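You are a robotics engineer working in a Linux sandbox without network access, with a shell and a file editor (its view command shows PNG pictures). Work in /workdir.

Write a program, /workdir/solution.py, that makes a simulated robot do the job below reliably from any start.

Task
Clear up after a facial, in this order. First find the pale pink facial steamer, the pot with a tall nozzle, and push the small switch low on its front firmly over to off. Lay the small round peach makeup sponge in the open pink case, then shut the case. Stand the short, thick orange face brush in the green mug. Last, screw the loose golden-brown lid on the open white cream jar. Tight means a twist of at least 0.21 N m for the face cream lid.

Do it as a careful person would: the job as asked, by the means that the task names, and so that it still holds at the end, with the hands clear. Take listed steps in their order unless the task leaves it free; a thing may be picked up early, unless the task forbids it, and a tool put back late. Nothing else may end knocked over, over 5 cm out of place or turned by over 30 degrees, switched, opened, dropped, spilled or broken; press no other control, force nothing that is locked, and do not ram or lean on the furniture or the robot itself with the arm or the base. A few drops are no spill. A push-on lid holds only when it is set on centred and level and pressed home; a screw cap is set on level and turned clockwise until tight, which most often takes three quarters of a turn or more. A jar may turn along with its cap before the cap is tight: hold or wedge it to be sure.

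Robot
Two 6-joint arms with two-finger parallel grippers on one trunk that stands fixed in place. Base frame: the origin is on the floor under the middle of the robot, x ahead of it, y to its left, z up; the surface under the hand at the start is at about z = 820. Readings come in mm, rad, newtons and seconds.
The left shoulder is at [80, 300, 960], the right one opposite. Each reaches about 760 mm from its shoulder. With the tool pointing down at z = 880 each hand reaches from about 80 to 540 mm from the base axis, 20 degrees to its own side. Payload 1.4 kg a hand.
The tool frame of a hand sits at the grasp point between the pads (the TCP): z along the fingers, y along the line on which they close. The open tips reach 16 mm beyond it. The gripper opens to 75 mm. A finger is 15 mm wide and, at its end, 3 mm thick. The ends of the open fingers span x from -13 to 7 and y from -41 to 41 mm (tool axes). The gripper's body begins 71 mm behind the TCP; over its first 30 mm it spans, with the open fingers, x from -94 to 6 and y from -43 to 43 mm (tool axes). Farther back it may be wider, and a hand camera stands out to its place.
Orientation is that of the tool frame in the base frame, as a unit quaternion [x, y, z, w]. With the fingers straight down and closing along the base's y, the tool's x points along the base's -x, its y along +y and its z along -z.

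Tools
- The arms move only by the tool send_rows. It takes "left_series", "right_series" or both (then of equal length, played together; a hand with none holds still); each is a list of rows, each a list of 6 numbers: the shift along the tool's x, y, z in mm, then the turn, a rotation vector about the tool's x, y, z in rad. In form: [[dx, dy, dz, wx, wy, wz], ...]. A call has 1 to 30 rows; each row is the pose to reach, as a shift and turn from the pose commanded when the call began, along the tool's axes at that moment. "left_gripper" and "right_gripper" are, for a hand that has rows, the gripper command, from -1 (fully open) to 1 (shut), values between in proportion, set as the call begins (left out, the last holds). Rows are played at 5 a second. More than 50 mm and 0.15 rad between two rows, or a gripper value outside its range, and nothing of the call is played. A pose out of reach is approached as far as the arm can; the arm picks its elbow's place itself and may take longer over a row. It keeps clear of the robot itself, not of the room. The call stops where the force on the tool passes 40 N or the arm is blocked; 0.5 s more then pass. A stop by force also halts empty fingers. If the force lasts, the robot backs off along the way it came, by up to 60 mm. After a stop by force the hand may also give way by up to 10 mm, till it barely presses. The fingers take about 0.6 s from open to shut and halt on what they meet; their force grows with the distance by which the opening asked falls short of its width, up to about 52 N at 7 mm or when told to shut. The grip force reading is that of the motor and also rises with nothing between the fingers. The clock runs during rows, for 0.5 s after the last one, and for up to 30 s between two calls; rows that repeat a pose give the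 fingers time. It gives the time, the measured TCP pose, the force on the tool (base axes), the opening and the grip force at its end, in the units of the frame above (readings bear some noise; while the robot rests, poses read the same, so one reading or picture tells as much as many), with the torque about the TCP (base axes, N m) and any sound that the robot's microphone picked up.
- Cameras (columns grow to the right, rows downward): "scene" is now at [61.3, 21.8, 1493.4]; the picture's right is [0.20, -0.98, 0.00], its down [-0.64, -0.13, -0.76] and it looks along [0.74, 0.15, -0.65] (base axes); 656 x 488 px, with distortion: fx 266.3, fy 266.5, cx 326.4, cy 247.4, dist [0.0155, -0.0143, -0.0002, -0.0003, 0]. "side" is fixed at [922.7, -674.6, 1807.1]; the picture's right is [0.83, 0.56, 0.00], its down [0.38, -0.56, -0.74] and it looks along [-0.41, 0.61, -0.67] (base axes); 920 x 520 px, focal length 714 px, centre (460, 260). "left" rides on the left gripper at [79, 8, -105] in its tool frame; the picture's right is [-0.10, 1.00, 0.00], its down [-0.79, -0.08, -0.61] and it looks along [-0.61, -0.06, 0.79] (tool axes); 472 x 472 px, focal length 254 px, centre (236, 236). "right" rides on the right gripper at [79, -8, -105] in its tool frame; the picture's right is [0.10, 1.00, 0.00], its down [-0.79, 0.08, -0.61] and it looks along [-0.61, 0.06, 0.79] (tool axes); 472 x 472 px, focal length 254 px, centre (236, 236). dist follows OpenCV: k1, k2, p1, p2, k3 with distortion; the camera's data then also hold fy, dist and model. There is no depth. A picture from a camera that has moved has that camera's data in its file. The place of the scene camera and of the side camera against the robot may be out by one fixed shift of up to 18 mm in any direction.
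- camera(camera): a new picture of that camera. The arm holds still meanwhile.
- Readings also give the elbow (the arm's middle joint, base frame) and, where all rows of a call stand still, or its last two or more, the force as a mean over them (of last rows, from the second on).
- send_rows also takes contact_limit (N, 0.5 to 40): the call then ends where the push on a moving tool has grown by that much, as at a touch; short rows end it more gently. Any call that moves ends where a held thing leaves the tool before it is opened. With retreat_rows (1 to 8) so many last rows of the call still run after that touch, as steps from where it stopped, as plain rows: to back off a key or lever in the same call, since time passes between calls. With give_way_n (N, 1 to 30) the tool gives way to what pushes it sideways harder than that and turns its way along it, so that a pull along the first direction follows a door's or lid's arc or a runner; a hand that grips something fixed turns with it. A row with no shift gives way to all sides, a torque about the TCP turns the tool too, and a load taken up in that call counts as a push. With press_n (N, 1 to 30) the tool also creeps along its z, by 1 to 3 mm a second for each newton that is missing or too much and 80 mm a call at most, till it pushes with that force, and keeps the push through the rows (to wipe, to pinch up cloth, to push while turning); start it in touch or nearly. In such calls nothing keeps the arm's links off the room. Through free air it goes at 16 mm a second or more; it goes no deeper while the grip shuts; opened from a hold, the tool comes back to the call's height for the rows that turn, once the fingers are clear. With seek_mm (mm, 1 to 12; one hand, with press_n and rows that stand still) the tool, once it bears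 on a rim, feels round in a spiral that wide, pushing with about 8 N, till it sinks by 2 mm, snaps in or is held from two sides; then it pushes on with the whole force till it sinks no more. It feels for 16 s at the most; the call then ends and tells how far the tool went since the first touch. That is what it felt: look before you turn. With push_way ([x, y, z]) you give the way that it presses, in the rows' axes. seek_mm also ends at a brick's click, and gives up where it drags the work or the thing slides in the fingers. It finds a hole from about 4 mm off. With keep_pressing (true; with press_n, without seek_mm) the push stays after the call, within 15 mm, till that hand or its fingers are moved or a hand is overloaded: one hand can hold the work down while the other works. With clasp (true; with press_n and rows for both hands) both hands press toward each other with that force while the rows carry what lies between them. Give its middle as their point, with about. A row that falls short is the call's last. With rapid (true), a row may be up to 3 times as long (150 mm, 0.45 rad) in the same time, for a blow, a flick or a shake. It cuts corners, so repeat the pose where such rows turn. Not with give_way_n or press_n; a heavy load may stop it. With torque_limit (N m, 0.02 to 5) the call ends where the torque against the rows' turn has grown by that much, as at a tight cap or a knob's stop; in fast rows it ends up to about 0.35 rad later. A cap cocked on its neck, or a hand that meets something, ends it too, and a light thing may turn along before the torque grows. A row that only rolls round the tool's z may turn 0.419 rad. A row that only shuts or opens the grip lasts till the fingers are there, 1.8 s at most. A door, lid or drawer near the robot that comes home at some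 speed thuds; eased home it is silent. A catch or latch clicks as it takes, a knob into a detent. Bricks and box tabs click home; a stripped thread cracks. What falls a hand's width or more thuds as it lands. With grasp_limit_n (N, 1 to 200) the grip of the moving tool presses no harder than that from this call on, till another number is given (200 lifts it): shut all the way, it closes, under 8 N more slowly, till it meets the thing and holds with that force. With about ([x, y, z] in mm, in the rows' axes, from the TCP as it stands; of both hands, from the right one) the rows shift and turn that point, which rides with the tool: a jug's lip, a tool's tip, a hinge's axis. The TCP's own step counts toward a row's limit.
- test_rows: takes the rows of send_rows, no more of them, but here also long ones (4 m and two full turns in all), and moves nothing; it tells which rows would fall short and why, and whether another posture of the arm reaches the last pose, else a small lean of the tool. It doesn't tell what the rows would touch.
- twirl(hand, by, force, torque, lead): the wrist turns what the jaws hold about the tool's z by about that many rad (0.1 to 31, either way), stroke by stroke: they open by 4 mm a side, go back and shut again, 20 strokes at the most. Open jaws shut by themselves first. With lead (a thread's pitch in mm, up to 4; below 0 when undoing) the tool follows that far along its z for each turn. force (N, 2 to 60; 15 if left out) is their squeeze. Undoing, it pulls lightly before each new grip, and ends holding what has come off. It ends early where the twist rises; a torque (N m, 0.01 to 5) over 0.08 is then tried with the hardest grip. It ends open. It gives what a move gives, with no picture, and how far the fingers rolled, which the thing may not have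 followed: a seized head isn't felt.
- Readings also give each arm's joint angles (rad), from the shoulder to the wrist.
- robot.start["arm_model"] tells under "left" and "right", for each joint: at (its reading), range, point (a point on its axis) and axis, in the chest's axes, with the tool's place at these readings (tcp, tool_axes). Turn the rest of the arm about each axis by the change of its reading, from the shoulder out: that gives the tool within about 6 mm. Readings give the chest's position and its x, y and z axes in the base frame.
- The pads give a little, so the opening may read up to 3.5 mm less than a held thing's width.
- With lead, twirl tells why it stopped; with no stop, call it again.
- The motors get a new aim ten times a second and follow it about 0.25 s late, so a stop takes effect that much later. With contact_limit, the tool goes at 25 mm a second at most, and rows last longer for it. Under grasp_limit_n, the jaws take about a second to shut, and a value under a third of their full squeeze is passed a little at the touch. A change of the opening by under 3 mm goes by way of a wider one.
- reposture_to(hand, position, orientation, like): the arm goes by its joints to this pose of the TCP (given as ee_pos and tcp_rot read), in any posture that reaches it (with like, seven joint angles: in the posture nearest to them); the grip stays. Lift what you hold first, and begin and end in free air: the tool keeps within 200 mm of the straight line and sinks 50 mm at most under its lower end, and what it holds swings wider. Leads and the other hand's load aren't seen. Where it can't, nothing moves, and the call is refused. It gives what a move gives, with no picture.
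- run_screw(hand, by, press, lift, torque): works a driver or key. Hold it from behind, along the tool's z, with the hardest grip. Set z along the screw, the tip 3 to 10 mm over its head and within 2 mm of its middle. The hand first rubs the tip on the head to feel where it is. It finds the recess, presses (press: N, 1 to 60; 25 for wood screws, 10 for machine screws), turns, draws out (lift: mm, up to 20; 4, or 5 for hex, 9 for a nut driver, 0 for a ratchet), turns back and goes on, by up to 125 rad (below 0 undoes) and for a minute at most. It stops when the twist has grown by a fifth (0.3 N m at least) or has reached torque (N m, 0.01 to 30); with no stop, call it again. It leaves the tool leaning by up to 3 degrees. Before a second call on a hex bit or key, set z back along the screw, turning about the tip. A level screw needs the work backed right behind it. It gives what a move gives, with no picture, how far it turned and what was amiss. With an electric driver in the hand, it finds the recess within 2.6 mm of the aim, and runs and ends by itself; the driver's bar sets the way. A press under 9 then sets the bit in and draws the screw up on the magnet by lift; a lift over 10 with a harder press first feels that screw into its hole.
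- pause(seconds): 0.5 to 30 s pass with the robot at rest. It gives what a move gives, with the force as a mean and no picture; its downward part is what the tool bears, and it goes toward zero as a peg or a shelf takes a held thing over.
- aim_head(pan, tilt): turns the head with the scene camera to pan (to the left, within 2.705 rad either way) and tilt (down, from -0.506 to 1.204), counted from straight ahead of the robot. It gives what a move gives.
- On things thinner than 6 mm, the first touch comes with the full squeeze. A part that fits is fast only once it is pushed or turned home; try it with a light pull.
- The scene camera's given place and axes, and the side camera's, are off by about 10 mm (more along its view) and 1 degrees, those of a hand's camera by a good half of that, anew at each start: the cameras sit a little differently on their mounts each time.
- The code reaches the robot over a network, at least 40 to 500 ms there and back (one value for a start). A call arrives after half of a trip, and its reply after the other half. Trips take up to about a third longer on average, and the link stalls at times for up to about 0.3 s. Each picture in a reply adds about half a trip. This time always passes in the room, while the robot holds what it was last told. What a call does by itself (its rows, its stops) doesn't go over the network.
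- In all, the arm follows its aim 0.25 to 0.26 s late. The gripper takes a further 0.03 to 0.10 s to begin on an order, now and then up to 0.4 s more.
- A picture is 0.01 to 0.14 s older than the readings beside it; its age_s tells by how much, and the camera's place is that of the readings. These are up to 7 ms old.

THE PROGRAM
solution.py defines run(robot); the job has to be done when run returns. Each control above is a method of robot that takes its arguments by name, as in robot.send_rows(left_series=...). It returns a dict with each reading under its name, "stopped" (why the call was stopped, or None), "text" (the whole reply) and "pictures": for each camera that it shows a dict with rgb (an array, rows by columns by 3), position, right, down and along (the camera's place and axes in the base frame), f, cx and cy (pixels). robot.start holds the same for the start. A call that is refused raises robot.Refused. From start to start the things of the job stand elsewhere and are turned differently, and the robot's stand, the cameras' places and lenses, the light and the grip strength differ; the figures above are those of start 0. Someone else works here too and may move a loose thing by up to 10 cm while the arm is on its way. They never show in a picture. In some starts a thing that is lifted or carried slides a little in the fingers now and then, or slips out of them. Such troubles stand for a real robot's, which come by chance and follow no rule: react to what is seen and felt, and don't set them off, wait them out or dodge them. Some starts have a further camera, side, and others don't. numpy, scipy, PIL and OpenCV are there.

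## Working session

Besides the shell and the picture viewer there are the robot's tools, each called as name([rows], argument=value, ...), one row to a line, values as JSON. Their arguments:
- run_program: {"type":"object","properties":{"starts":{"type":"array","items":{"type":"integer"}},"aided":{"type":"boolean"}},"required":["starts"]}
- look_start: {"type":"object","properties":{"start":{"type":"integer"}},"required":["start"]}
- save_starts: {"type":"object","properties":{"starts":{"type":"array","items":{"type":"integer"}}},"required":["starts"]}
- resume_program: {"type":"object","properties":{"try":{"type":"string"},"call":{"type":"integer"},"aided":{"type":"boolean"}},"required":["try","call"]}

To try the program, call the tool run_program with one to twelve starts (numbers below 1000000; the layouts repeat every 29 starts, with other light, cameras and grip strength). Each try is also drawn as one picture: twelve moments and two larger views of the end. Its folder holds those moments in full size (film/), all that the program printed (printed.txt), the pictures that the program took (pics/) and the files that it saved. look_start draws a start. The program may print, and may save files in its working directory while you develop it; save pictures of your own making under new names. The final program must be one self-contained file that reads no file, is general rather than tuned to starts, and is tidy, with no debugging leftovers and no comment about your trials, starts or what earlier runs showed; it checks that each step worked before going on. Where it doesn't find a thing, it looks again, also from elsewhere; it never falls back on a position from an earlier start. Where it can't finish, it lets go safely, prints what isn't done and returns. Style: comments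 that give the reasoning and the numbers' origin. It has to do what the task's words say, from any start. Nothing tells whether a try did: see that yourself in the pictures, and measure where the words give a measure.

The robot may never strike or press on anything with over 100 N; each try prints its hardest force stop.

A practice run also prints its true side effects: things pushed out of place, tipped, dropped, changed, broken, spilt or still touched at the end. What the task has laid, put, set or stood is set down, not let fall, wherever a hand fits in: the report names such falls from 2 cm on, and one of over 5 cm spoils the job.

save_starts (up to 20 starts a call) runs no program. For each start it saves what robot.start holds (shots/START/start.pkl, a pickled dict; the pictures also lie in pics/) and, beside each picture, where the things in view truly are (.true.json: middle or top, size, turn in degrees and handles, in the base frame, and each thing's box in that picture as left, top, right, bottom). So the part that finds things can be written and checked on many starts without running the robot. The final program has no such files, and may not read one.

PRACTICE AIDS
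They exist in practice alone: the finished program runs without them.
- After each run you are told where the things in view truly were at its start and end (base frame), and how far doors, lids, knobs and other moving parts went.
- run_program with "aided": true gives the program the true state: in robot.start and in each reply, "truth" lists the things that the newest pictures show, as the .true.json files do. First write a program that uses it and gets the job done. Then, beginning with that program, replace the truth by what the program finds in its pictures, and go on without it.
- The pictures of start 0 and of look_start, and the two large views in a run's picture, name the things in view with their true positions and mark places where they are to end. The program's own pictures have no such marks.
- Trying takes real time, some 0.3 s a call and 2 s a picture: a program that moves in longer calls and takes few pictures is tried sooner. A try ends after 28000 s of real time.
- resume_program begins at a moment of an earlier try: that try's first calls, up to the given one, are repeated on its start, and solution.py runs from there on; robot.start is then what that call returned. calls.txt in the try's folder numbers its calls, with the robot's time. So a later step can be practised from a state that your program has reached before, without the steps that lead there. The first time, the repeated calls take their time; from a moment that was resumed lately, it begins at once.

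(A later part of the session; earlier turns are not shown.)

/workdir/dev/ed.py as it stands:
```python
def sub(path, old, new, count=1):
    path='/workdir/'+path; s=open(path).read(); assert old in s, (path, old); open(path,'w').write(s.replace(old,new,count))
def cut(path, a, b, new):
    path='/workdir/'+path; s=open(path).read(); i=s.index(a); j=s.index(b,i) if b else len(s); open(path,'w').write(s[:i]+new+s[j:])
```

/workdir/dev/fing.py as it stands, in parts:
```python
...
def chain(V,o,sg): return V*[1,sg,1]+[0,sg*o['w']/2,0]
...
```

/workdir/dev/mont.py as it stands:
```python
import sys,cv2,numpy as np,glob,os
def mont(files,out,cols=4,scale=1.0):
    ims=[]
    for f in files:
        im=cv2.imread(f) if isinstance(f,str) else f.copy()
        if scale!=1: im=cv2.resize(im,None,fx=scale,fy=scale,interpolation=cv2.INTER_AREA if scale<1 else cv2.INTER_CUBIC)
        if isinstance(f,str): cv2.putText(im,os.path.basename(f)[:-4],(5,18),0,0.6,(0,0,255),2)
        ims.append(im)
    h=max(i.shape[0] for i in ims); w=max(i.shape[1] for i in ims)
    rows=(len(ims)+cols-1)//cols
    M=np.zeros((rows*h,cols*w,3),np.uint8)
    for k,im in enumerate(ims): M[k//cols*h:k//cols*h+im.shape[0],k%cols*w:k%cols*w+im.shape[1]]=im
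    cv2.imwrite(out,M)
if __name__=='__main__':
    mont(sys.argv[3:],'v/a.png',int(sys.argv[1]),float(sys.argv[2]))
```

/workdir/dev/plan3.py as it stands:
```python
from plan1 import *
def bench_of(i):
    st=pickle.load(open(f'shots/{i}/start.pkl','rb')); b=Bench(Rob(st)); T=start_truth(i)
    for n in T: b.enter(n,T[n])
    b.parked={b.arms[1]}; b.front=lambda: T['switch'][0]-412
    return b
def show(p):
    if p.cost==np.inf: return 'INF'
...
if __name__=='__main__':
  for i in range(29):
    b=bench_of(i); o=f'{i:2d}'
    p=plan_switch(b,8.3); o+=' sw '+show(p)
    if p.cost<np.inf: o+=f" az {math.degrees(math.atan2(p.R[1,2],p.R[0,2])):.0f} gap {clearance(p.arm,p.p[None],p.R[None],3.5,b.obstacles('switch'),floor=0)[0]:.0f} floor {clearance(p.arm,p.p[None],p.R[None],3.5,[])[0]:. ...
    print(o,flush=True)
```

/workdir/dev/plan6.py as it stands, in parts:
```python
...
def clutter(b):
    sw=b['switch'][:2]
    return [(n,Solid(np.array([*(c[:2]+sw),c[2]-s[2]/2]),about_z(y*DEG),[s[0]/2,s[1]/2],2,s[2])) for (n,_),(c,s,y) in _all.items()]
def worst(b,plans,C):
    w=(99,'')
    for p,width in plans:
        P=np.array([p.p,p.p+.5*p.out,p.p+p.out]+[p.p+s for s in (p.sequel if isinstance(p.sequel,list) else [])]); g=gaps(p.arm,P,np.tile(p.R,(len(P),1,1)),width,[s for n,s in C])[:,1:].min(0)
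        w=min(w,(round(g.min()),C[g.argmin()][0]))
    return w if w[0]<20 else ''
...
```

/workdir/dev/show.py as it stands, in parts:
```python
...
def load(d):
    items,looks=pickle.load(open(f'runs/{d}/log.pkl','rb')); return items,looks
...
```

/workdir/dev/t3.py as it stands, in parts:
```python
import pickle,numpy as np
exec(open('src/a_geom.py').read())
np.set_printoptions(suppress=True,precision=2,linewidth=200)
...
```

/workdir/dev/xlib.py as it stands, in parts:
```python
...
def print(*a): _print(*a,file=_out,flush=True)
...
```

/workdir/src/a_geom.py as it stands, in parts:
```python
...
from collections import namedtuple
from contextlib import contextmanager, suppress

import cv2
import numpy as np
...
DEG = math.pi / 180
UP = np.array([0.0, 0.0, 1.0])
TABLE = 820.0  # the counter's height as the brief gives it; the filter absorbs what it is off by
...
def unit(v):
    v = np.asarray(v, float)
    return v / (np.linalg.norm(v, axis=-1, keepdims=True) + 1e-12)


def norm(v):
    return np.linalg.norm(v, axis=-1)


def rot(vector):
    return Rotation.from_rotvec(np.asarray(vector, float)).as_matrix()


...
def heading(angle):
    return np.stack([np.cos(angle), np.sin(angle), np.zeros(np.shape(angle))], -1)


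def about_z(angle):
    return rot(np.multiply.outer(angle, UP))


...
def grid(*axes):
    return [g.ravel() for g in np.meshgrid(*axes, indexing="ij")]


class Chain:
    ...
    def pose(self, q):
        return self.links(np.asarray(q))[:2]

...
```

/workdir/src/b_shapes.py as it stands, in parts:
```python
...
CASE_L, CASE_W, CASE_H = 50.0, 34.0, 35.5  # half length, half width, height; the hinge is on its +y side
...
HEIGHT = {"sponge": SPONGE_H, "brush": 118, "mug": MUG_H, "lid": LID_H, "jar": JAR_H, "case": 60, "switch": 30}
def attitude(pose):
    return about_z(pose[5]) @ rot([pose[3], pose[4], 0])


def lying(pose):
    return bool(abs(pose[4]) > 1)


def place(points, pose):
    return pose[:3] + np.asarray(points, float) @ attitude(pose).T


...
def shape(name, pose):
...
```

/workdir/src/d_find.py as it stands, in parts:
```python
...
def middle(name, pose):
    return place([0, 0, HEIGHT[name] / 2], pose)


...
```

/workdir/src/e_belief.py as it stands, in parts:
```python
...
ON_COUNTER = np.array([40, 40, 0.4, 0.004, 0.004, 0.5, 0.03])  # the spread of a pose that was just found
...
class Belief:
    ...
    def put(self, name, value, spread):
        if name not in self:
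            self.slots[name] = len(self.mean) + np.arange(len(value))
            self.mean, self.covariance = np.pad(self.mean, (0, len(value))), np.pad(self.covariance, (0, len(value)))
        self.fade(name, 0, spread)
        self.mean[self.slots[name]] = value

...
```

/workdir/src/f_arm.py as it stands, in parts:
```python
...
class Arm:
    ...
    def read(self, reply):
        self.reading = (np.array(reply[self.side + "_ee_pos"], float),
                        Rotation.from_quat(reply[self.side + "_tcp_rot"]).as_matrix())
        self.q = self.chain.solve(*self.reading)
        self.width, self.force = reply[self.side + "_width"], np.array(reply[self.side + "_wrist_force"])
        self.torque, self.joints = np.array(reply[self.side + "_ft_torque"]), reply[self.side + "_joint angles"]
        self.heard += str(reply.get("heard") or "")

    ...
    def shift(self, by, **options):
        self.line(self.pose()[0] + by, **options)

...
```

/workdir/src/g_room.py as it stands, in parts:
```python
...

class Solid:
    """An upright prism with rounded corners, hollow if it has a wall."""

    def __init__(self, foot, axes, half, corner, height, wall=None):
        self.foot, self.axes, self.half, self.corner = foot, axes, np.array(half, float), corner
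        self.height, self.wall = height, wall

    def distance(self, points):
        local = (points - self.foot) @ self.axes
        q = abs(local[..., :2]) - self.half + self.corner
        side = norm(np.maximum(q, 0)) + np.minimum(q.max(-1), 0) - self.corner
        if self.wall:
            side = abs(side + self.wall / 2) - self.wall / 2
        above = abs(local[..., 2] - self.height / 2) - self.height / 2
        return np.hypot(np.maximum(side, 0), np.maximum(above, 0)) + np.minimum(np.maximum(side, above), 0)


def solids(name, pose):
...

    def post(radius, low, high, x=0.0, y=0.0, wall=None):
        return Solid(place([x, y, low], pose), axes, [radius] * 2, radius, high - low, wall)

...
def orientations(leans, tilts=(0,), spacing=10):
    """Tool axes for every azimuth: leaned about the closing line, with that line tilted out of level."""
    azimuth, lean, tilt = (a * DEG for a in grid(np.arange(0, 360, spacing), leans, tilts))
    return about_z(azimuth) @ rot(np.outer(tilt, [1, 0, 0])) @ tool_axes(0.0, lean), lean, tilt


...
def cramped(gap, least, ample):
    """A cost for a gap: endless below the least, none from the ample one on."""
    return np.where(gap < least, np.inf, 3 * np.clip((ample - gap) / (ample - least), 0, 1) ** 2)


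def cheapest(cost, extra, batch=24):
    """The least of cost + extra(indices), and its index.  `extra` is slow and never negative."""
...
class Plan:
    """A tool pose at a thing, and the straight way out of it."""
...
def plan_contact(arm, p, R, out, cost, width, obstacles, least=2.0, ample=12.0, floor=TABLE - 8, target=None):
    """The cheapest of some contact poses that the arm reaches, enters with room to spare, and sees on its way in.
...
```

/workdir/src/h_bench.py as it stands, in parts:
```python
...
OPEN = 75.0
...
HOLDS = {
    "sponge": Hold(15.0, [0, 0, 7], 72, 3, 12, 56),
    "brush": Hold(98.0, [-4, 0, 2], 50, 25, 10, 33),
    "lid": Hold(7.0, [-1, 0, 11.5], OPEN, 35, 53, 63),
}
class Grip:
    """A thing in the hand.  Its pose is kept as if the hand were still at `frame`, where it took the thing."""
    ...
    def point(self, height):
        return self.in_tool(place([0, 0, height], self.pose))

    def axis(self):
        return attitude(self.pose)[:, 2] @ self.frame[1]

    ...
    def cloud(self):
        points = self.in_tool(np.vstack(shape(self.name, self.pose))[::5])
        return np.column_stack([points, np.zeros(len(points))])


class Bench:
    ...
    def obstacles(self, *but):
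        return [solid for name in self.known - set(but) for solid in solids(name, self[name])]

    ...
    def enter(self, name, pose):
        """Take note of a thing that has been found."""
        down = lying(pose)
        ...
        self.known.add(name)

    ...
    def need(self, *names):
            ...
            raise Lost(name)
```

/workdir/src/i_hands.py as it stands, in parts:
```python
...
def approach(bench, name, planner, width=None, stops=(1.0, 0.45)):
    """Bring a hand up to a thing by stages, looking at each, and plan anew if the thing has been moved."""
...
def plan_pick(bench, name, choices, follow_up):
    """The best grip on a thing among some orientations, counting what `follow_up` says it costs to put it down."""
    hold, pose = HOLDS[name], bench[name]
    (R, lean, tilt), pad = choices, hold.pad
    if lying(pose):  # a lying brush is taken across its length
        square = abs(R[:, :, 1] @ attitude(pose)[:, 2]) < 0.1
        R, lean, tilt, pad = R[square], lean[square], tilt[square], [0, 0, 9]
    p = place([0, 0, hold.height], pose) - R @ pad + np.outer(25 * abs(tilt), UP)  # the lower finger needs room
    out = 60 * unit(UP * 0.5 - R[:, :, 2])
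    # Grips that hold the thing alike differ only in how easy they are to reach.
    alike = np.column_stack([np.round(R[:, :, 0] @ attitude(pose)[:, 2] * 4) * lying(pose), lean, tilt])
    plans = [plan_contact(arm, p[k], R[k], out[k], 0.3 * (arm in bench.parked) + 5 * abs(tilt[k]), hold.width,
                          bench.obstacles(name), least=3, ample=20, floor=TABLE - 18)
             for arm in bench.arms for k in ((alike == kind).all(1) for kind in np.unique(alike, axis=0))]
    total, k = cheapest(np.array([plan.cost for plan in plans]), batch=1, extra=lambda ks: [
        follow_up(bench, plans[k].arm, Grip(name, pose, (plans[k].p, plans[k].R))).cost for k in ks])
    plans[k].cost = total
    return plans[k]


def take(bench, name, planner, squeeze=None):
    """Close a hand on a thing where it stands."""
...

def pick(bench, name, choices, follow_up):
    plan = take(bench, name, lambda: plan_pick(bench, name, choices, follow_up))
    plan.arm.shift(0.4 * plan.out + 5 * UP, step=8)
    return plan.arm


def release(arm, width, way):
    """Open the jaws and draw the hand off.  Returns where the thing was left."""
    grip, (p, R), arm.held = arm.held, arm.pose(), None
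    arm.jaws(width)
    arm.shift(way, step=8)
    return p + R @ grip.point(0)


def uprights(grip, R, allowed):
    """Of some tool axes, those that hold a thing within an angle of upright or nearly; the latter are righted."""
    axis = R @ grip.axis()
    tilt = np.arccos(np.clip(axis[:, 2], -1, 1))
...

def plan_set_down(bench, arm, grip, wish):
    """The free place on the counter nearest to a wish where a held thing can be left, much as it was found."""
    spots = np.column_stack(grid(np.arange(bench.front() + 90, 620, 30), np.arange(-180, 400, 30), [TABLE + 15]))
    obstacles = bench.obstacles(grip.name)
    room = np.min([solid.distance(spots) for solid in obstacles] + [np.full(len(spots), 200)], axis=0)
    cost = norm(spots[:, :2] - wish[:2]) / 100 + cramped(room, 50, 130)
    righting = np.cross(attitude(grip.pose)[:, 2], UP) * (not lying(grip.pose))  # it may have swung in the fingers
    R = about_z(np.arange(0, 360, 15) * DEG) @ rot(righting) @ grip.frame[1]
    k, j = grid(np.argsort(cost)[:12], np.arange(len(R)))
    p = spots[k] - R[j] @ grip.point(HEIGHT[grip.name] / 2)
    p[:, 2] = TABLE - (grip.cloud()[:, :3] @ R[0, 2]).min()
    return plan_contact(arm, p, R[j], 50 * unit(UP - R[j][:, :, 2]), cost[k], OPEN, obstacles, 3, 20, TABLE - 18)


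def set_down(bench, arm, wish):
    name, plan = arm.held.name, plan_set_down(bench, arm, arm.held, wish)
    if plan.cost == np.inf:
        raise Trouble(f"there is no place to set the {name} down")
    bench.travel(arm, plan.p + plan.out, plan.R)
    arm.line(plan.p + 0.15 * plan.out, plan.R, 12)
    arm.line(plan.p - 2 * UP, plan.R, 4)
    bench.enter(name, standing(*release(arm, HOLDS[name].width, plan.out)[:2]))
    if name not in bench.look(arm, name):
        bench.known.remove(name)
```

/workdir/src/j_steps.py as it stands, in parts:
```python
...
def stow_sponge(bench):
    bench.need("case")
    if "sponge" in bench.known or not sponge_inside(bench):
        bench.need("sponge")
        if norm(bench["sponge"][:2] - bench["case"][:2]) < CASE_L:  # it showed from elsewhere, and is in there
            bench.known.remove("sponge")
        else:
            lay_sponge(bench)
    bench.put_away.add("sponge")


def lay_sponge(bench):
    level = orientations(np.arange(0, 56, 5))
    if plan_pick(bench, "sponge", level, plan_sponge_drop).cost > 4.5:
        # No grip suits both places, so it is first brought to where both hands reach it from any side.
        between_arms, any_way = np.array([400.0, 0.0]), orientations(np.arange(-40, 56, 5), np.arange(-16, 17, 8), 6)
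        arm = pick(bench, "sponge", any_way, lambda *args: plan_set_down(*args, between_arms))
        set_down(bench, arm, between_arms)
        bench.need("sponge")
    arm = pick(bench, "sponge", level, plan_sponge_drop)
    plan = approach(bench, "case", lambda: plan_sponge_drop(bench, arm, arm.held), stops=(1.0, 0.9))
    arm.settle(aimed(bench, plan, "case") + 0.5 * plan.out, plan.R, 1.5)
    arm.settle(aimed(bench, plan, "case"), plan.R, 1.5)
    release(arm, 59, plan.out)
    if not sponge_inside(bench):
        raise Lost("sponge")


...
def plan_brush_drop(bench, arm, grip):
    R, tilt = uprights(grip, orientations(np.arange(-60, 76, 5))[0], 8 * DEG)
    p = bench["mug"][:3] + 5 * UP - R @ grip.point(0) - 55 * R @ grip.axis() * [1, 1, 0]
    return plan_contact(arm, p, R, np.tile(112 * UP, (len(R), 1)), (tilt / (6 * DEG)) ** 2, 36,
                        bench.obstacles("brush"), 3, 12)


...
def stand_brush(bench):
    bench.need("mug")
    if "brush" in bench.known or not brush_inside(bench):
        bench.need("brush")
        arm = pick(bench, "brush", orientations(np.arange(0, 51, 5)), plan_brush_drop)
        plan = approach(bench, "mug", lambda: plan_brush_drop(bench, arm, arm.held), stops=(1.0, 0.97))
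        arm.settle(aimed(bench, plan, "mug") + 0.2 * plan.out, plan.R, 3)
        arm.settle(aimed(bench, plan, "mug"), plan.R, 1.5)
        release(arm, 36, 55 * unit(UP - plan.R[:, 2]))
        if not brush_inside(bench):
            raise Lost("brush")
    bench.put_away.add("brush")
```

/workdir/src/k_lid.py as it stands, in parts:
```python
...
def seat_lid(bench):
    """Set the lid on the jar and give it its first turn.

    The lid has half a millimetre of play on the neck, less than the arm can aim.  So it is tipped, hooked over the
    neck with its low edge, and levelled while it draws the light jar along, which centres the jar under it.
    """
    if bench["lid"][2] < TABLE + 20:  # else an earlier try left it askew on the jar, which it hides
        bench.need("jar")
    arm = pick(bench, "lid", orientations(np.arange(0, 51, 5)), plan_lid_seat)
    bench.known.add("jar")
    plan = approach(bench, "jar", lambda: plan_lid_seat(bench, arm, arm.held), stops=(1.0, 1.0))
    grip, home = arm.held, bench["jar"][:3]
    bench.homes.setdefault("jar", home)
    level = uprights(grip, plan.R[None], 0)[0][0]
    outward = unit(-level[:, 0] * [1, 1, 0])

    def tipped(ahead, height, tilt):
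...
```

View /workdir/v/a.png

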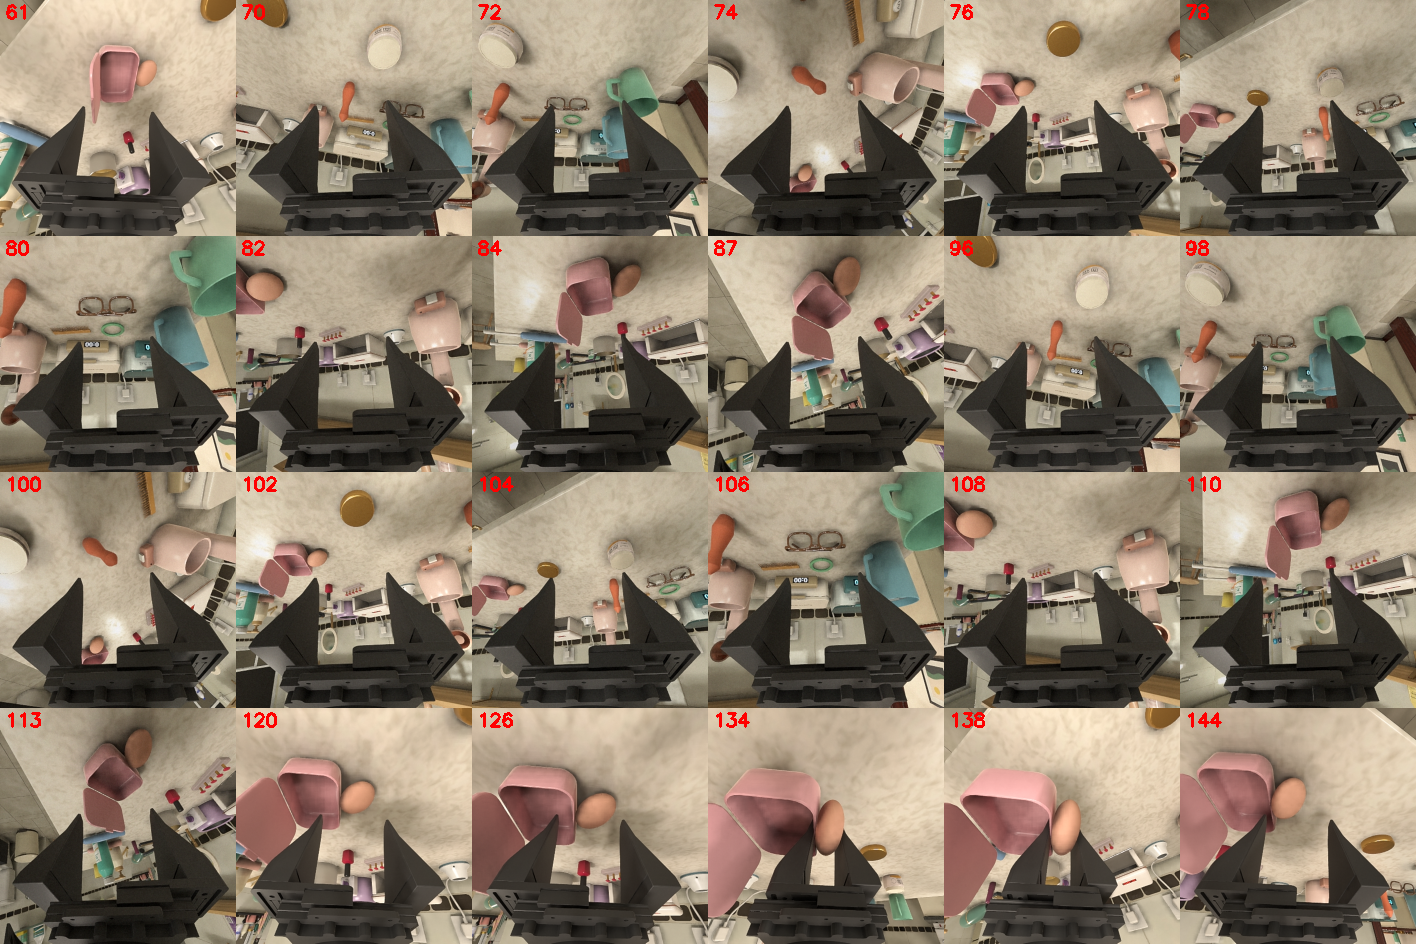

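```bash
cd /workdir && cat dev/plan6.py | head -50; sed -n 20,80p dev/lib.py; python3 - <<'P'
import pickle,numpy as np
np.set_printoptions(suppress=True,precision=2)
for s in (212,213,214,215,216):
    items,looks=pickle.load(open(f'runs/037_start{s}/log.pkl','rb'))
    L=[l for l in looks if 'brush' in l['belief'] and abs(l['belief']['brush'][4])>1]
    if L: print(s,L[0]['n'],L[0]['belief']['brush'],np.degrees(L[0]['belief']['brush'][5]),L[-1]['belief']['brush'])
P
sed -n '/stand_brush/,/screw_lid/p' runs/037_start215/out.txt | grep -v settle | cut -c1-150 | head -30
```

```text
from plan4 import *
MINE=('makeup sponge','silicone face brush','face cream','tooth mug','mint mug','travel soap','steamer','facial steamer')
_all={}
for j in range(58):
    sw=start_truth(j)['switch'][:2]
    for f in glob.glob(f'/workdir/shots/{j}/pics/*.true.json'):
        for t in json.load(open(f))['things']:
            if 'centre' in t and 'size' in t and not t['name'].startswith(MINE) and t['centre'][2]>815 and t['centre'][2]<1050:
                c=np.array(t['centre'],float); c[:2]-=sw; _all[(t['name'],round(c[1]/30))]=(c,t['size'],t.get('yaw',0))
def clutter(b):
    sw=b['switch'][:2]
    return [(n,Solid(np.array([*(c[:2]+sw),c[2]-s[2]/2]),about_z(y*DEG),[s[0]/2,s[1]/2],2,s[2])) for (n,_),(c,s,y) in _all.items()]
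def worst(b,plans,C):
    w=(99,'')
    for p,width in plans:
        P=np.array([p.p,p.p+.5*p.out,p.p+p.out]+[p.p+s for s in (p.sequel if isinstance(p.sequel,list) else [])]); g=gaps(p.arm,P,np.tile(p.R,(len(P),1,1)),width,[s for n,s in C])[:,1:].min(0)
        w=min(w,(round(g.min()),C[g.argmin()][0]))
    return w if w[0]<20 else ''
if __name__=='__main__':
  seed=int(sys.argv[1]); rng=np.random.default_rng(seed)
  if not seed: print(sorted((n,c.round().tolist(),s) for (n,_),(c,s,y) in _all.items() if c[0]<40))
  for i in (map(int,sys.argv[2:]) if sys.argv[2:] else range(29)):
    b=bench_of(i); t=time.time(); C=clutter(b); o=f'{i:2d}'
    if seed:
        n=rng.choice(['sponge','case','case','brush','mug','lid','jar'])
        while 1:
            q=b[n].copy(); q[:3]+=rng.uniform(30,100)*heading(rng.uniform(0,6.3)); pts=np.vstack(shape(n,q))
            if q[0]>b.front()+50 and min(s.distance(pts).min() for s in b.obstacles(n)+[s for _,s in C])>10: break
        b.enter(n,q); o+=f' {n}{q[:2].round()}'
    s,plans=sponge_plans(b); o+=f" sp {max([p.cost for p,_ in plans]) if len(plans) in(2,4) and s[-3:]!='INF' else np.inf:.1f}{'R'*('relay' in s)}{worst(b,plans,C)}"
    b.known.discard('sponge'); p=plan_shut(b); o+=f' shut {p.cost:.1f}'+(str(worst(b,[(p,0)],C)) if p.cost<np.inf else '')
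    b.belief.put('case',np.append(b['case'][:6],0),ON_COUNTER)
    p=plan_pick(b,'brush',orientations(np.arange(0,51,5)),plan_brush_drop); o+=f' br {p.cost:.1f}'
    if p.cost<np.inf: o+=str(worst(b,[(p,50),(plan_brush_drop(b,p.arm,Grip('brush',b['brush'],(p.p,p.R))),36)],C))
    b.known.discard('brush')
    p=plan_pick(b,'lid',orientations(np.arange(0,51,5)),plan_lid_seat); o+=f' lid {p.cost:.1f}'
    if p.cost<np.inf: o+=str(worst(b,[(p,75),(plan_lid_seat(b,p.arm,Grip('lid',b['lid'],(p.p,p.R))),70)],C))
    b.known.discard('jar'); b.put_away.add('jar'); b.enter('lid',b['jar'])
    foot = min((arm.chain.foot for arm in b.arms), key=lambda foot: norm(b["lid"][:2] - foot[:2]))
    goals = foot + NEAR * heading(np.arange(-50, 51, 5) * DEG); goals[:, 0] = np.maximum(goals[:, 0], b.front() + JAR_R + 25)
    goals=goals[np.argsort(norm(goals[:, :2] - b["lid"][:2]) + 6 * norm(goals[:, :2] - foot[:2]))[:7]]
    if norm(b["lid"][:2] - foot[:2]) - norm(goals[0][:2] - foot[:2])>15:
        p=plan_slide(b,goals); o+=f' slide {p.cost:.1f}'
        if p.cost<np.inf: home=b['lid'][:3]; b.enter('lid',standing(*p.sequel[:2])); o+=f' back {plan_slide(b,[home]).cost:.1f}'
    o+=f' r{norm(b["lid"][:2] - foot[:2]):.0f} stroke {plan_stroke(b).cost:.1f}'
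    print(o,flush=True)
    if 'steamer switch' in D:
        t=D['steamer switch']; P['switch']=standing(*t['pivot'][:2],0,t['now']*DEG)
    return P
def start_truth(i):
    T=[]
    for j in (i%29,i%29+29):
        for f in glob.glob(f'/workdir/shots/{j}/pics/*.true.json'): T+=json.load(open(f))['things']
    P=poses_of(T); P.setdefault('mug',standing(450,520)); P.setdefault('lid',standing(P['sponge'][0]-140,P['sponge'][1]+60))
    return P
def draw(view,items,scale=2,box=None):
    im=cv2.resize(view.rgb[...,::-1].astype(np.uint8),None,fx=scale,fy=scale,interpolation=cv2.INTER_CUBIC)
    for s in items:
        if s is None: continue
        for h in hulls(view,s.name,s.pose): cv2.polylines(im,[(((h+.5)*scale-.5)*16).astype(np.int32)],True,(255,0,0),1,cv2.LINE_AA,4)
        if hasattr(s,'pixels') and scale>2:
            for p,w in zip(s.pixels,s.weight):
                if w>.3: cv2.circle(im,tuple((((p+.5)*scale-.5)*16).astype(int).tolist()),16,(0,0,255),-1,cv2.LINE_AA,4)
    if box is not None: im=im[max(0,int(box[1]*scale)):int(box[3]*scale),max(0,int(box[0]*scale)):int(box[2]*scale)]
    return im
def crop(view,s,out=380,pad=10):
    r=np.vstack(hulls(view,s.name,s.pose)); c=(r.min(0)+r.max(0))/2; h=(r.max(0)-r.min(0)).max()/2+pad; k=out/(2*h)
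    M=np.float32([[k,0,out/2-k*c[0]],[0,k,out/2-k*c[1]]])
    im=cv2.warpAffine(view.rgb[...,::-1].astype(np.uint8),M,(out,out),flags=cv2.INTER_CUBIC)
    f=lambda p:((np.asarray(p)-c)*k+out/2)*16
    for hh in hulls(view,s.name,s.pose): cv2.polylines(im,[f(hh).astype(np.int32)],True,(255,0,0),1,cv2.LINE_AA,4)
    if hasattr(s,'pixels'):
        for p,w in zip(s.pixels,s.weight):
            if w>.3: cv2.circle(im,tuple(f(p).astype(int).tolist()),20,(0,0,255),-1,cv2.LINE_AA,4)
    return im
class Fake:
    def __init__(s,name,pose): s.name=name; s.pose=pose
213 226 [533.96 372.74 835.37   0.     1.61   3.31   0.  ] 189.58945954067713 [533.96 372.74 835.37   0.     1.61   3.31   0.  ]
214 131 [388.92 377.24 834.59  -0.     1.6    5.06   0.  ] 290.10862757785196 [388.92 377.24 834.59  -0.     1.6    5.06   0.  ]
216 129 [537.44 401.69 835.26   0.     1.6    3.64   0.  ] 208.54000112738032 [537.44 401.69 835.26   0.     1.6    3.64   0.  ]
===== stand_brush #100
#100 travel left [398.4 327.1 976. ] q [  5.  89.  91. -28.  -2.  -5.] lean 25
#100 travel right [ 360.1 -300.1 1030. ] q [-0. 84. 73. -0.  0.  0.] lean 12
#105 look left ('brush',) brush:0.96/1.00/0.3 jar:0.99/0.99/0.2 lid:0.97/1.00/0.3 mug:0.98/0.78/1.1
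#109 look left ('brush',) brush:0.96/1.00/0.4 jar:- lid:0.97/1.00/0.4 mug:0.98/0.71/0.4
#113 travel left [ 464.3  449.5 1032.2] q [ 22.  65.  49.  -7.  -9. -20.] lean 25
    FAULT brush [ 458.5  419.2 1061.5]
!!!!! #116 Lost('the brush is not where it was expected') ['stand_brush', 'approach', '_travel2', 'travel', '_follow2', 'jaws', 'send']
#117 travel left [442.3 440.1 993.2] q [ 20.  69.  62. -14.   0.   0.] lean 20
#119 look left ('mug',) mug:0.89/0.89/0.9 switch:0.92/0.78/0.2
    brush_inside -> True
===== screw_lid #119
```

```bash
cd /workdir && head -24 dev/plan4.py; grep -n "def bench_of" -A16 dev/plan*.py | head -30; cat > dev/plan7.py <<'P'
from plan6 import *
def lying_cases(n,seed=0):
    rng=np.random.default_rng(seed)
    for k in range(n):
        i=k%29; b=bench_of(i); b.known.discard('sponge'); b.belief.put('case',np.append(b['case'][:6],0),ON_COUNTER); C=clutter(b)
        while 1:
            c=b['brush'][:3]+rng.uniform(0,1)*(b['mug'][:3]-b['brush'][:3])+np.append(rng.normal(0,50,2),0); turn=rng.uniform(0,6.28)
            q=np.array([*(c-heading(turn)*59)[:2],TABLE+15.5,0,92*DEG,turn,0]); pts=np.vstack(shape('brush',q))
            if pts[:,0].min()>b.front()+10 and min(s.distance(pts).min() for s in [x for x in b.obstacles('brush') if x.wall!=38]+[s for _,s in C])>3: break
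        b.enter('brush',q); yield i,b,C
if __name__=='__main__':
    print(np.degrees(bench_of(0).arms[0].chain.limits).round().tolist())
    for i,b,C in lying_cases(20):
        t=time.time(); p=plan_pick(b,'brush',orientations(np.arange(-40,51,5)),plan_brush_drop)
        print(i,b['brush'][:2].round(),round(b['brush'][5]/DEG),f'{p.cost:.1f}',f'{time.time()-t:.1f}s',end=' | ')
P
python3 dev/plan7.py
```

```text
from plan3 import *
def sponge_plans(b):
    level=orientations(np.arange(0,56,5)); w=np.array([400,0.]); plans=[]
    p=plan_pick(b,'sponge',level,plan_sponge_drop); o=' direct '+show(p)
    if p.cost>4.5:
        p=plan_pick(b,'sponge',orientations(np.arange(-40, 56, 5), np.arange(-16, 17, 8), 6),lambda *a: plan_set_down(*a,w)); o+=' relay '+show(p)
        if p.cost<np.inf:
            g=Grip('sponge',b['sponge'],(p.p,p.R)); q=plan_set_down(b,p.arm,g,w); at=q.p+q.R@g.point(0); b.enter('sponge',standing(*at[:2])); plans+=[(p,72),(q,72)]
            p=plan_pick(b,'sponge',level,plan_sponge_drop); o+=f' at {at[:2].round()} then '+show(p)
    if p.cost<np.inf:
        g=Grip('sponge',b['sponge'],(p.p,p.R)); q=plan_sponge_drop(b,p.arm,g); plans+=[(p,72),(q,58)]
        o+=f" drop {show(q)} h{(q.p+q.R@g.point(14))[2]-TABLE:.0f} tilt {math.degrees(math.acos((q.R@g.axis())[2].clip(-1,1))):.0f}"
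    return o,plans
if __name__=='__main__':
  for i in (map(int,sys.argv[1:]) if sys.argv[1:] else range(29)):
    b=bench_of(i); t=time.time()
    o=f"{i:2d} case {b['case'][:2].round()} {math.degrees(b['case'][5]):.0f}"+sponge_plans(b)[0]
    b.known.discard('sponge'); o+=' shut '+show(plan_shut(b))
    print(o,f'{time.time()-t:.0f}s',flush=True)
dev/plan3.py:2:def bench_of(i):
dev/plan3.py-3-    st=pickle.load(open(f'shots/{i}/start.pkl','rb')); b=Bench(Rob(st)); T=start_truth(i)
dev/plan3.py-4-    for n in T: b.enter(n,T[n])
dev/plan3.py-5-    b.parked={b.arms[1]}; b.front=lambda: T['switch'][0]-412
dev/plan3.py-6-    return b
dev/plan3.py-7-def show(p):
dev/plan3.py-8-    if p.cost==np.inf: return 'INF'
dev/plan3.py-9-    q=np.degrees(p.arm.chain.solve(p.p,p.R)).round()
dev/plan3.py-10-    return f"{p.cost:.1f}{p.arm.side[0]} l{math.degrees(math.acos(-p.R[2,2])):.0f} r{q[5]:.0f} b{q[2]:.0f}"
dev/plan3.py-11-if __name__=='__main__':
dev/plan3.py-12-  for i in range(29):
dev/plan3.py-13-    b=bench_of(i); o=f'{i:2d}'
dev/plan3.py-14-    p=plan_switch(b,8.3); o+=' sw '+show(p)
dev/plan3.py-15-    if p.cost<np.inf: o+=f" az {math.degrees(math.atan2(p.R[1,2],p.R[0,2])):.0f} gap {clearance(p.arm,p.p[None],p.R[None],3.5,b.obstacles('switch'),floor=0)[0]:.0f} floor {clearance(p.arm,p.p[None],p.R[None],3.5,[])[0]:.1f}"
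dev/plan3.py-16-    print(o,flush=True)
[[-173.0, 148.0], [-28.0, 178.0], [-12.0, 161.0], [-164.0, 12.0], [-88.0, 88.0], [-118.0, 118.0]]
0 [443. 462.] 6 inf 0.1s | 1 [411. 266.] 1 inf 0.1s | 2 [396. 319.] 63 inf 0.1s | 3 [394. 390.] 353 inf 0.1s | 4 [500. 258.] 140 inf 0.1s | 5 [548. 209.] 112 5.7 0.2s | 6 [541. 465.] 122 inf 0.1s | 7 [516. 315.] 86 inf 0.1s | 8 [569. 347.] 54 inf 0.1s | 9 [481. 349.] 19 inf 0.1s | 10 [567. 449.] 209 inf 0.1s | 11 [299. 411.] 334 inf 0.1s | 12 [423. 429.] 264 4.1 0.3s | 13 [547. 506.] 262 6.6 0.1s | 14 [453. 491.] 311 inf 0.1s | 15 [356. 574.] 350 inf 0.1s | 16 [465. 388.] 263 inf 0.2s | 17 [389. 442.] 6 inf 0.1s | 18 [448. 393.] 211 inf 0.1s | 19 [423. 310.] 104 inf 0.2s | 
```

```bash
cd /workdir && cat > dev/p8.py <<'P'
from plan7 import *
for i,b,C in lying_cases(20):
    ch=orientations(np.arange(-40,51,5))
    p=plan_pick(b,'brush',ch,lambda *a:Plan(0))
    ok=[]
    for lean in range(-40,51,10):
        p1=plan_pick(b,'brush',orientations([lean]),lambda *a:Plan(0)); p2=plan_pick(b,'brush',orientations([lean]),plan_brush_drop)
        ok.append('.' if p1.cost==np.inf else 'p' if p2.cost==np.inf else 'D')
    pts=np.vstack(shape('brush',b['brush']))
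    print(i,b['brush'][:2].round(),round(b['brush'][5]/DEG),'mug',round(norm(place([0,0,98],b['brush'])[:2]-b['mug'][:2])),''.join(ok))
P
python3 dev/p8.py
```

```text
0 [443. 462.] 6 mug 73 ..........
1 [411. 266.] 1 mug 132 ..........
2 [396. 319.] 63 mug 73 ..........
3 [394. 390.] 353 mug 141 ....pppppp
4 [500. 258.] 140 mug 104 ...pp.....
5 [548. 209.] 112 mug 228 ...Dppp...
6 [541. 465.] 122 mug 121 ..........
7 [516. 315.] 86 mug 100 ..........
8 [569. 347.] 54 mug 83 ..........
9 [481. 349.] 19 mug 207 ......pppp
10 [567. 449.] 209 mug 132 .......ppp
11 [299. 411.] 334 mug 114 ..........
12 [423. 429.] 264 mug 129 ..DDp.pp..
13 [547. 506.] 262 mug 104 ...D.....p
14 [453. 491.] 311 mug 126 ....p.....
15 [356. 574.] 350 mug 3 ..........
16 [465. 388.] 263 mug 191 ...pppppp.
17 [389. 442.] 6 mug 99 ..........
18 [448. 393.] 211 mug 131 .......ppp
19 [423. 310.] 104 mug 104 .pppp.....
```

```bash
cd /workdir && python3 - <<'P'
import sys; sys.path.insert(0,'dev')
from ed import *
cut('src/i_hands.py','''    hold, pose = HOLDS[name], bench[name]
    (R, lean, tilt), pad''','''    total, k = cheapest(np.array([plan''','''    hold, pose = HOLDS[name], bench[name]
    (R, lean, tilt), axis = choices, attitude(pose)[:, 2]
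    usable, heights, pad = np.arange(len(R)), [hold.height], hold.pad
    if lying(pose):  # a fallen brush is taken across its length, by its head or its belly
        usable, heights, pad = np.flatnonzero(abs(R[:, :, 1] @ axis) < 0.1), [hold.height, 27], [0, 0, 9]
    k, height = grid(usable, heights)
    R, lean, tilt = R[k], lean[k], tilt[k]
    p = pose[:3] + np.outer(height, axis) - R @ pad + np.outer(25 * abs(tilt), UP)  # the lower finger needs room
    out = 60 * unit(UP * 0.5 - R[:, :, 2])
    # No finger may go into the case, or its wall would be pinched along with the thing.
    obstacles = [replace(solid, wall=0) for solid in bench.obstacles(name)]
    # Grips that hold the thing alike differ only in how easy they are to reach.
    alike = np.column_stack([np.sign(R[:, :, 0] @ axis) * lying(pose), lean, tilt, height])
    plans = [plan_contact(arm, p[k], R[k], out[k], 0.3 * (arm in bench.parked) + 5 * abs(tilt[k]), hold.width,
                          obstacles, least=3, ample=20, floor=TABLE - 18)
             for arm in bench.arms for k in ((alike == kind).all(1) for kind in np.unique(alike, axis=0))]
''')
sub('src/a_geom.py','''from contextlib import contextmanager, suppress
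''','''from contextlib import contextmanager, suppress
from dataclasses import dataclass, replace
''')
cut('src/g_room.py','class Solid:','    def distance','''@dataclass
class Solid:
    """An upright prism with rounded corners, hollow if it has a wall."""
    foot: np.ndarray
    axes: np.ndarray
    half: list
    corner: float
    height: float
    wall: float = 0.0

''')
sub('src/g_room.py','def post(radius, low, high, x=0.0, y=0.0, wall=None)','def post(radius, low, high, x=0.0, y=0.0, wall=0.0)')
cut('src/i_hands.py','def plan_set_down','def set_down','''def plan_set_down(bench, arm, grip, wish):
    """The free place on the counter nearest to a wish where a held thing can be left, much as it was found."""
    spots = np.column_stack(grid(bench.front() + np.arange(90, 300, 30), np.arange(-180, 400, 30), [TABLE + 15]))
    obstacles, down = bench.obstacles(grip.name), lying(grip.pose)
    room = np.min([solid.distance(spots) for solid in obstacles] + [np.full(len(spots), 200)], axis=0)
    cost = norm(spots[:, :2] - wish[:2]) / 100 + cramped(room - 35 * down, 50, 130)
    righting = np.cross(attitude(grip.pose)[:, 2], UP) * (not down)  # it may have swung in the fingers
    R = about_z(np.arange(0, 360, 15) * DEG) @ rot(righting) @ grip.frame[1]
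    k, j = grid(np.argsort(cost)[:12], np.arange(len(R)))
    p = spots[k] - R[j] @ grip.point(HEIGHT[grip.name] / 2)
    p[:, 2] = TABLE - (grip.cloud()[:, :3] @ R[0, 2]).min()
    # The wrist can right a lying brush only if its head points away from the robot.
    cost = cost[k] + 4 * down * (1 - R[j, 0] @ grip.axis())
    return plan_contact(arm, p, R[j], 50 * unit(UP - R[j][:, :, 2]), cost, OPEN, obstacles, 3, 20, TABLE - 18)


''')
s=open('src/i_hands.py').read()
i=s.index('def pick('); j=s.index('def release(')
s=s[:i]+s[j:]+'''

def pick(bench, name, choices, follow_up):
    plan = take(bench, name, lambda: plan_pick(bench, name, choices, follow_up))
    plan.arm.shift(0.4 * plan.out + 5 * UP, step=8)
    return plan.arm


def fetch(bench, name, choices, follow_up, dearest=np.inf):
    """Pick a thing up.  If no grip suits both its place and its goal, it is first brought between the arms."""
    if plan_pick(bench, name, choices, follow_up).cost >= dearest:
        between_arms, any_way = np.array([400.0, 0.0]), orientations(np.arange(-40, 56, 5), np.arange(-16, 17, 8), 6)
        arm = pick(bench, name, any_way, lambda *args: plan_set_down(*args, between_arms))
        set_down(bench, arm, between_arms)
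        bench.need(name)
    return pick(bench, name, choices, follow_up)
'''
open('src/i_hands.py','w').write(s)
cut('src/j_steps.py','''    level = orientations(np.arange(0, 56, 5))''','''    plan = approach(bench, "case", lambda: plan_sponge_drop''','''    # Past a cost of 4.5 it would have to be let go from high up, or much tilted.
    arm = fetch(bench, "sponge", orientations(np.arange(0, 56, 5)), plan_sponge_drop, dearest=4.5)
''')
sub('src/j_steps.py','''        if norm(bench["sponge"][:2] - bench["case"][:2]) < CASE_L:  # it showed from elsewhere, and is in there
''','''        offset = (bench["sponge"][:3] - bench["case"][:3]) @ attitude(bench["case"])
        if (abs(offset[:2]) < [CASE_L - 20, CASE_W - 20]).all():  # it showed from elsewhere, and is in there
''')
sub('src/j_steps.py','''orientations(np.arange(-60, 76, 5))[0], 8 * DEG)''','''orientations(np.arange(-60, 81, 5))[0], 15 * DEG)''')
sub('src/j_steps.py','''        arm = pick(bench, "brush", orientations(np.arange(0, 51, 5)), plan_brush_drop)''','''        leans = np.arange(-30 * lying(bench["brush"]), 51, 5)
        arm = fetch(bench, "brush", orientations(leans), plan_brush_drop)''')
sub('src/k_lid.py','''arm = pick(bench, "lid", orientations''','''arm = fetch(bench, "lid", orientations''')
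P
cat > dev/p8.py <<'P'
from plan7 import *
w=np.array([400.,0]); ch=orientations(np.arange(-30,51,5)); anyw=orientations(np.arange(-40, 56, 5), np.arange(-16, 17, 8), 6)
for i,b,C in lying_cases(int(sys.argv[1]),int(sys.argv[2])):
    t=time.time(); o=f"{i} {b['brush'][:2].round()} {round(b['brush'][5]/DEG)} mug {norm(middle('brush',b['brush'])[:2]-b['mug'][:2]):.0f}"
    p=plan_pick(b,'brush',ch,plan_brush_drop)
    if p.cost==np.inf:
        p=plan_pick(b,'brush',anyw,lambda *a: plan_set_down(*a,w)); o+=' relay '+show(p)
        if p.cost<np.inf:
            o+=str(worst(b,[(p,50)],C))
            g=Grip('brush',b['brush'],(p.p,p.R)); q=plan_set_down(b,p.arm,g,w); at=q.p+q.R@g.point(0); ax=q.R@g.axis(); turn=math.atan2(ax[1],ax[0])
            b.enter('brush',[*at,0,92*DEG,turn,0]); o+=f' to {at[:2].round()} {turn/DEG:.0f}'; p=plan_pick(b,'brush',ch,plan_brush_drop)
    o+=' pick '+show(p)
    if p.cost<np.inf:
        g=Grip('brush',b['brush'],(p.p,p.R)); q=plan_brush_drop(b,p.arm,g); o+=f' drop {show(q)} tilt {math.degrees(math.acos((q.R@g.axis())[2])):.0f}{worst(b,[(p,50),(q,36)],C)}'
    print(o,f'{time.time()-t:.1f}s')
P
python3 dev/p8.py 24 0
```

```text
0 [443. 462.] 6 mug 70 relay INF pick INF 1.0s
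1 [411. 266.] 1 mug 121 relay 2.6l l50 r7 b129 to [ 398. -106.] -14 pick INF 1.9s
2 [396. 319.] 63 mug 101 relay 3.7l l40 r58 b113 to [526.  -3.] 3 pick INF 2.9s
3 [394. 390.] 353 mug 140 relay 2.7l l20 r-25 b99 to [296. -83.] -7 pick INF 3.1s
4 [500. 258.] 140 mug 138 relay 5.6l l8 r-27 b63 to [487.  -4.] 35 pick INF 2.2s
5 [548. 209.] 112 mug 267 pick 5.7l l10 r101 b69 drop 3.4l l75 r0 b131 tilt 7 0.5s
6 [541. 465.] 122 mug 135 relay 5.5l l26 r104 b43 to [526.  28.] 2 pick INF 1.8s
7 [516. 315.] 86 mug 126 relay 4.7l l25 r82 b60 to [529.  49.] -19 pick INF 2.1s
8 [569. 347.] 54 mug 100 relay 2.7l l50 r44 b75 to [ 430. -159.] -21 pick INF 1.4s
9 [481. 349.] 19 mug 200 relay 2.2l l35 r10 b97 to [497. -48.] -11 pick INF 2.3s
10 [567. 449.] 209 mug 105 pick 9.3l l50 r14 b118 drop 9.0l l30 r115 b56 tilt 12 0.2s
11 [299. 411.] 334 mug 126 relay 2.0l l35 r-50 b129 to [477. -18.] -11 pick INF 2.8s
12 [423. 429.] 264 mug 94 pick 4.9l l15 r-91 b98 drop 3.9l l70 r-0 b129 tilt 8 0.4s
13 [547. 506.] 262 mug 82 pick 6.6l l10 r-105 b57 drop 3.7l l75 r2 b130 tilt 7 0.2s
14 [453. 491.] 311 mug 92 relay 3.9l l9 r-61 b51(10, 'folded glasses') to [296. 244.] -4 pick 4.5l l15 r8 b64 drop 4.0l l70 r2 b141 tilt 8 2.0s
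15 [356. 574.] 350 mug 38 relay INF pick INF 1.0s
16 [465. 388.] 263 mug 153 relay 3.1l l0 r-98 b79 to [347. -39.] 8 pick INF 3.8s
17 [389. 442.] 6 mug 88 relay INF pick INF 1.0s
18 [448. 393.] 211 mug 100 pick 7.8l l50 r22 b145 drop 7.3l l30 r-98 b86 tilt 12 0.2s
19 [423. 310.] 104 mug 136 relay 2.4l l20 r100 b89 to [346. -29.] -1 pick INF 3.0s
20 [476. 379.] 345 mug 112 relay 5.0l l19 r-15 b35 to [346. 240.] 0 pick 7.0l l5 r8 b59 drop 6.8l l75 r-0 b135 tilt 12 1.3s
21 [572. 257.] 305 mug 354 relay 1.3l l35 r-47 b57 to [347. -80.] -10 pick INF 1.7s
22 [429. 338.] 15 mug 148 relay 1.3l l25 r4 b79 to [346. -61.] 0 pick INF 2.2s
23 [408. 356.] 4 mug 154 relay 2.7l l25 r-2 b84 to [346. 266.] 4 pick 7.5l l5 r4 b61 drop 7.3l l75 r1 b127 tilt 13 3.8s
```

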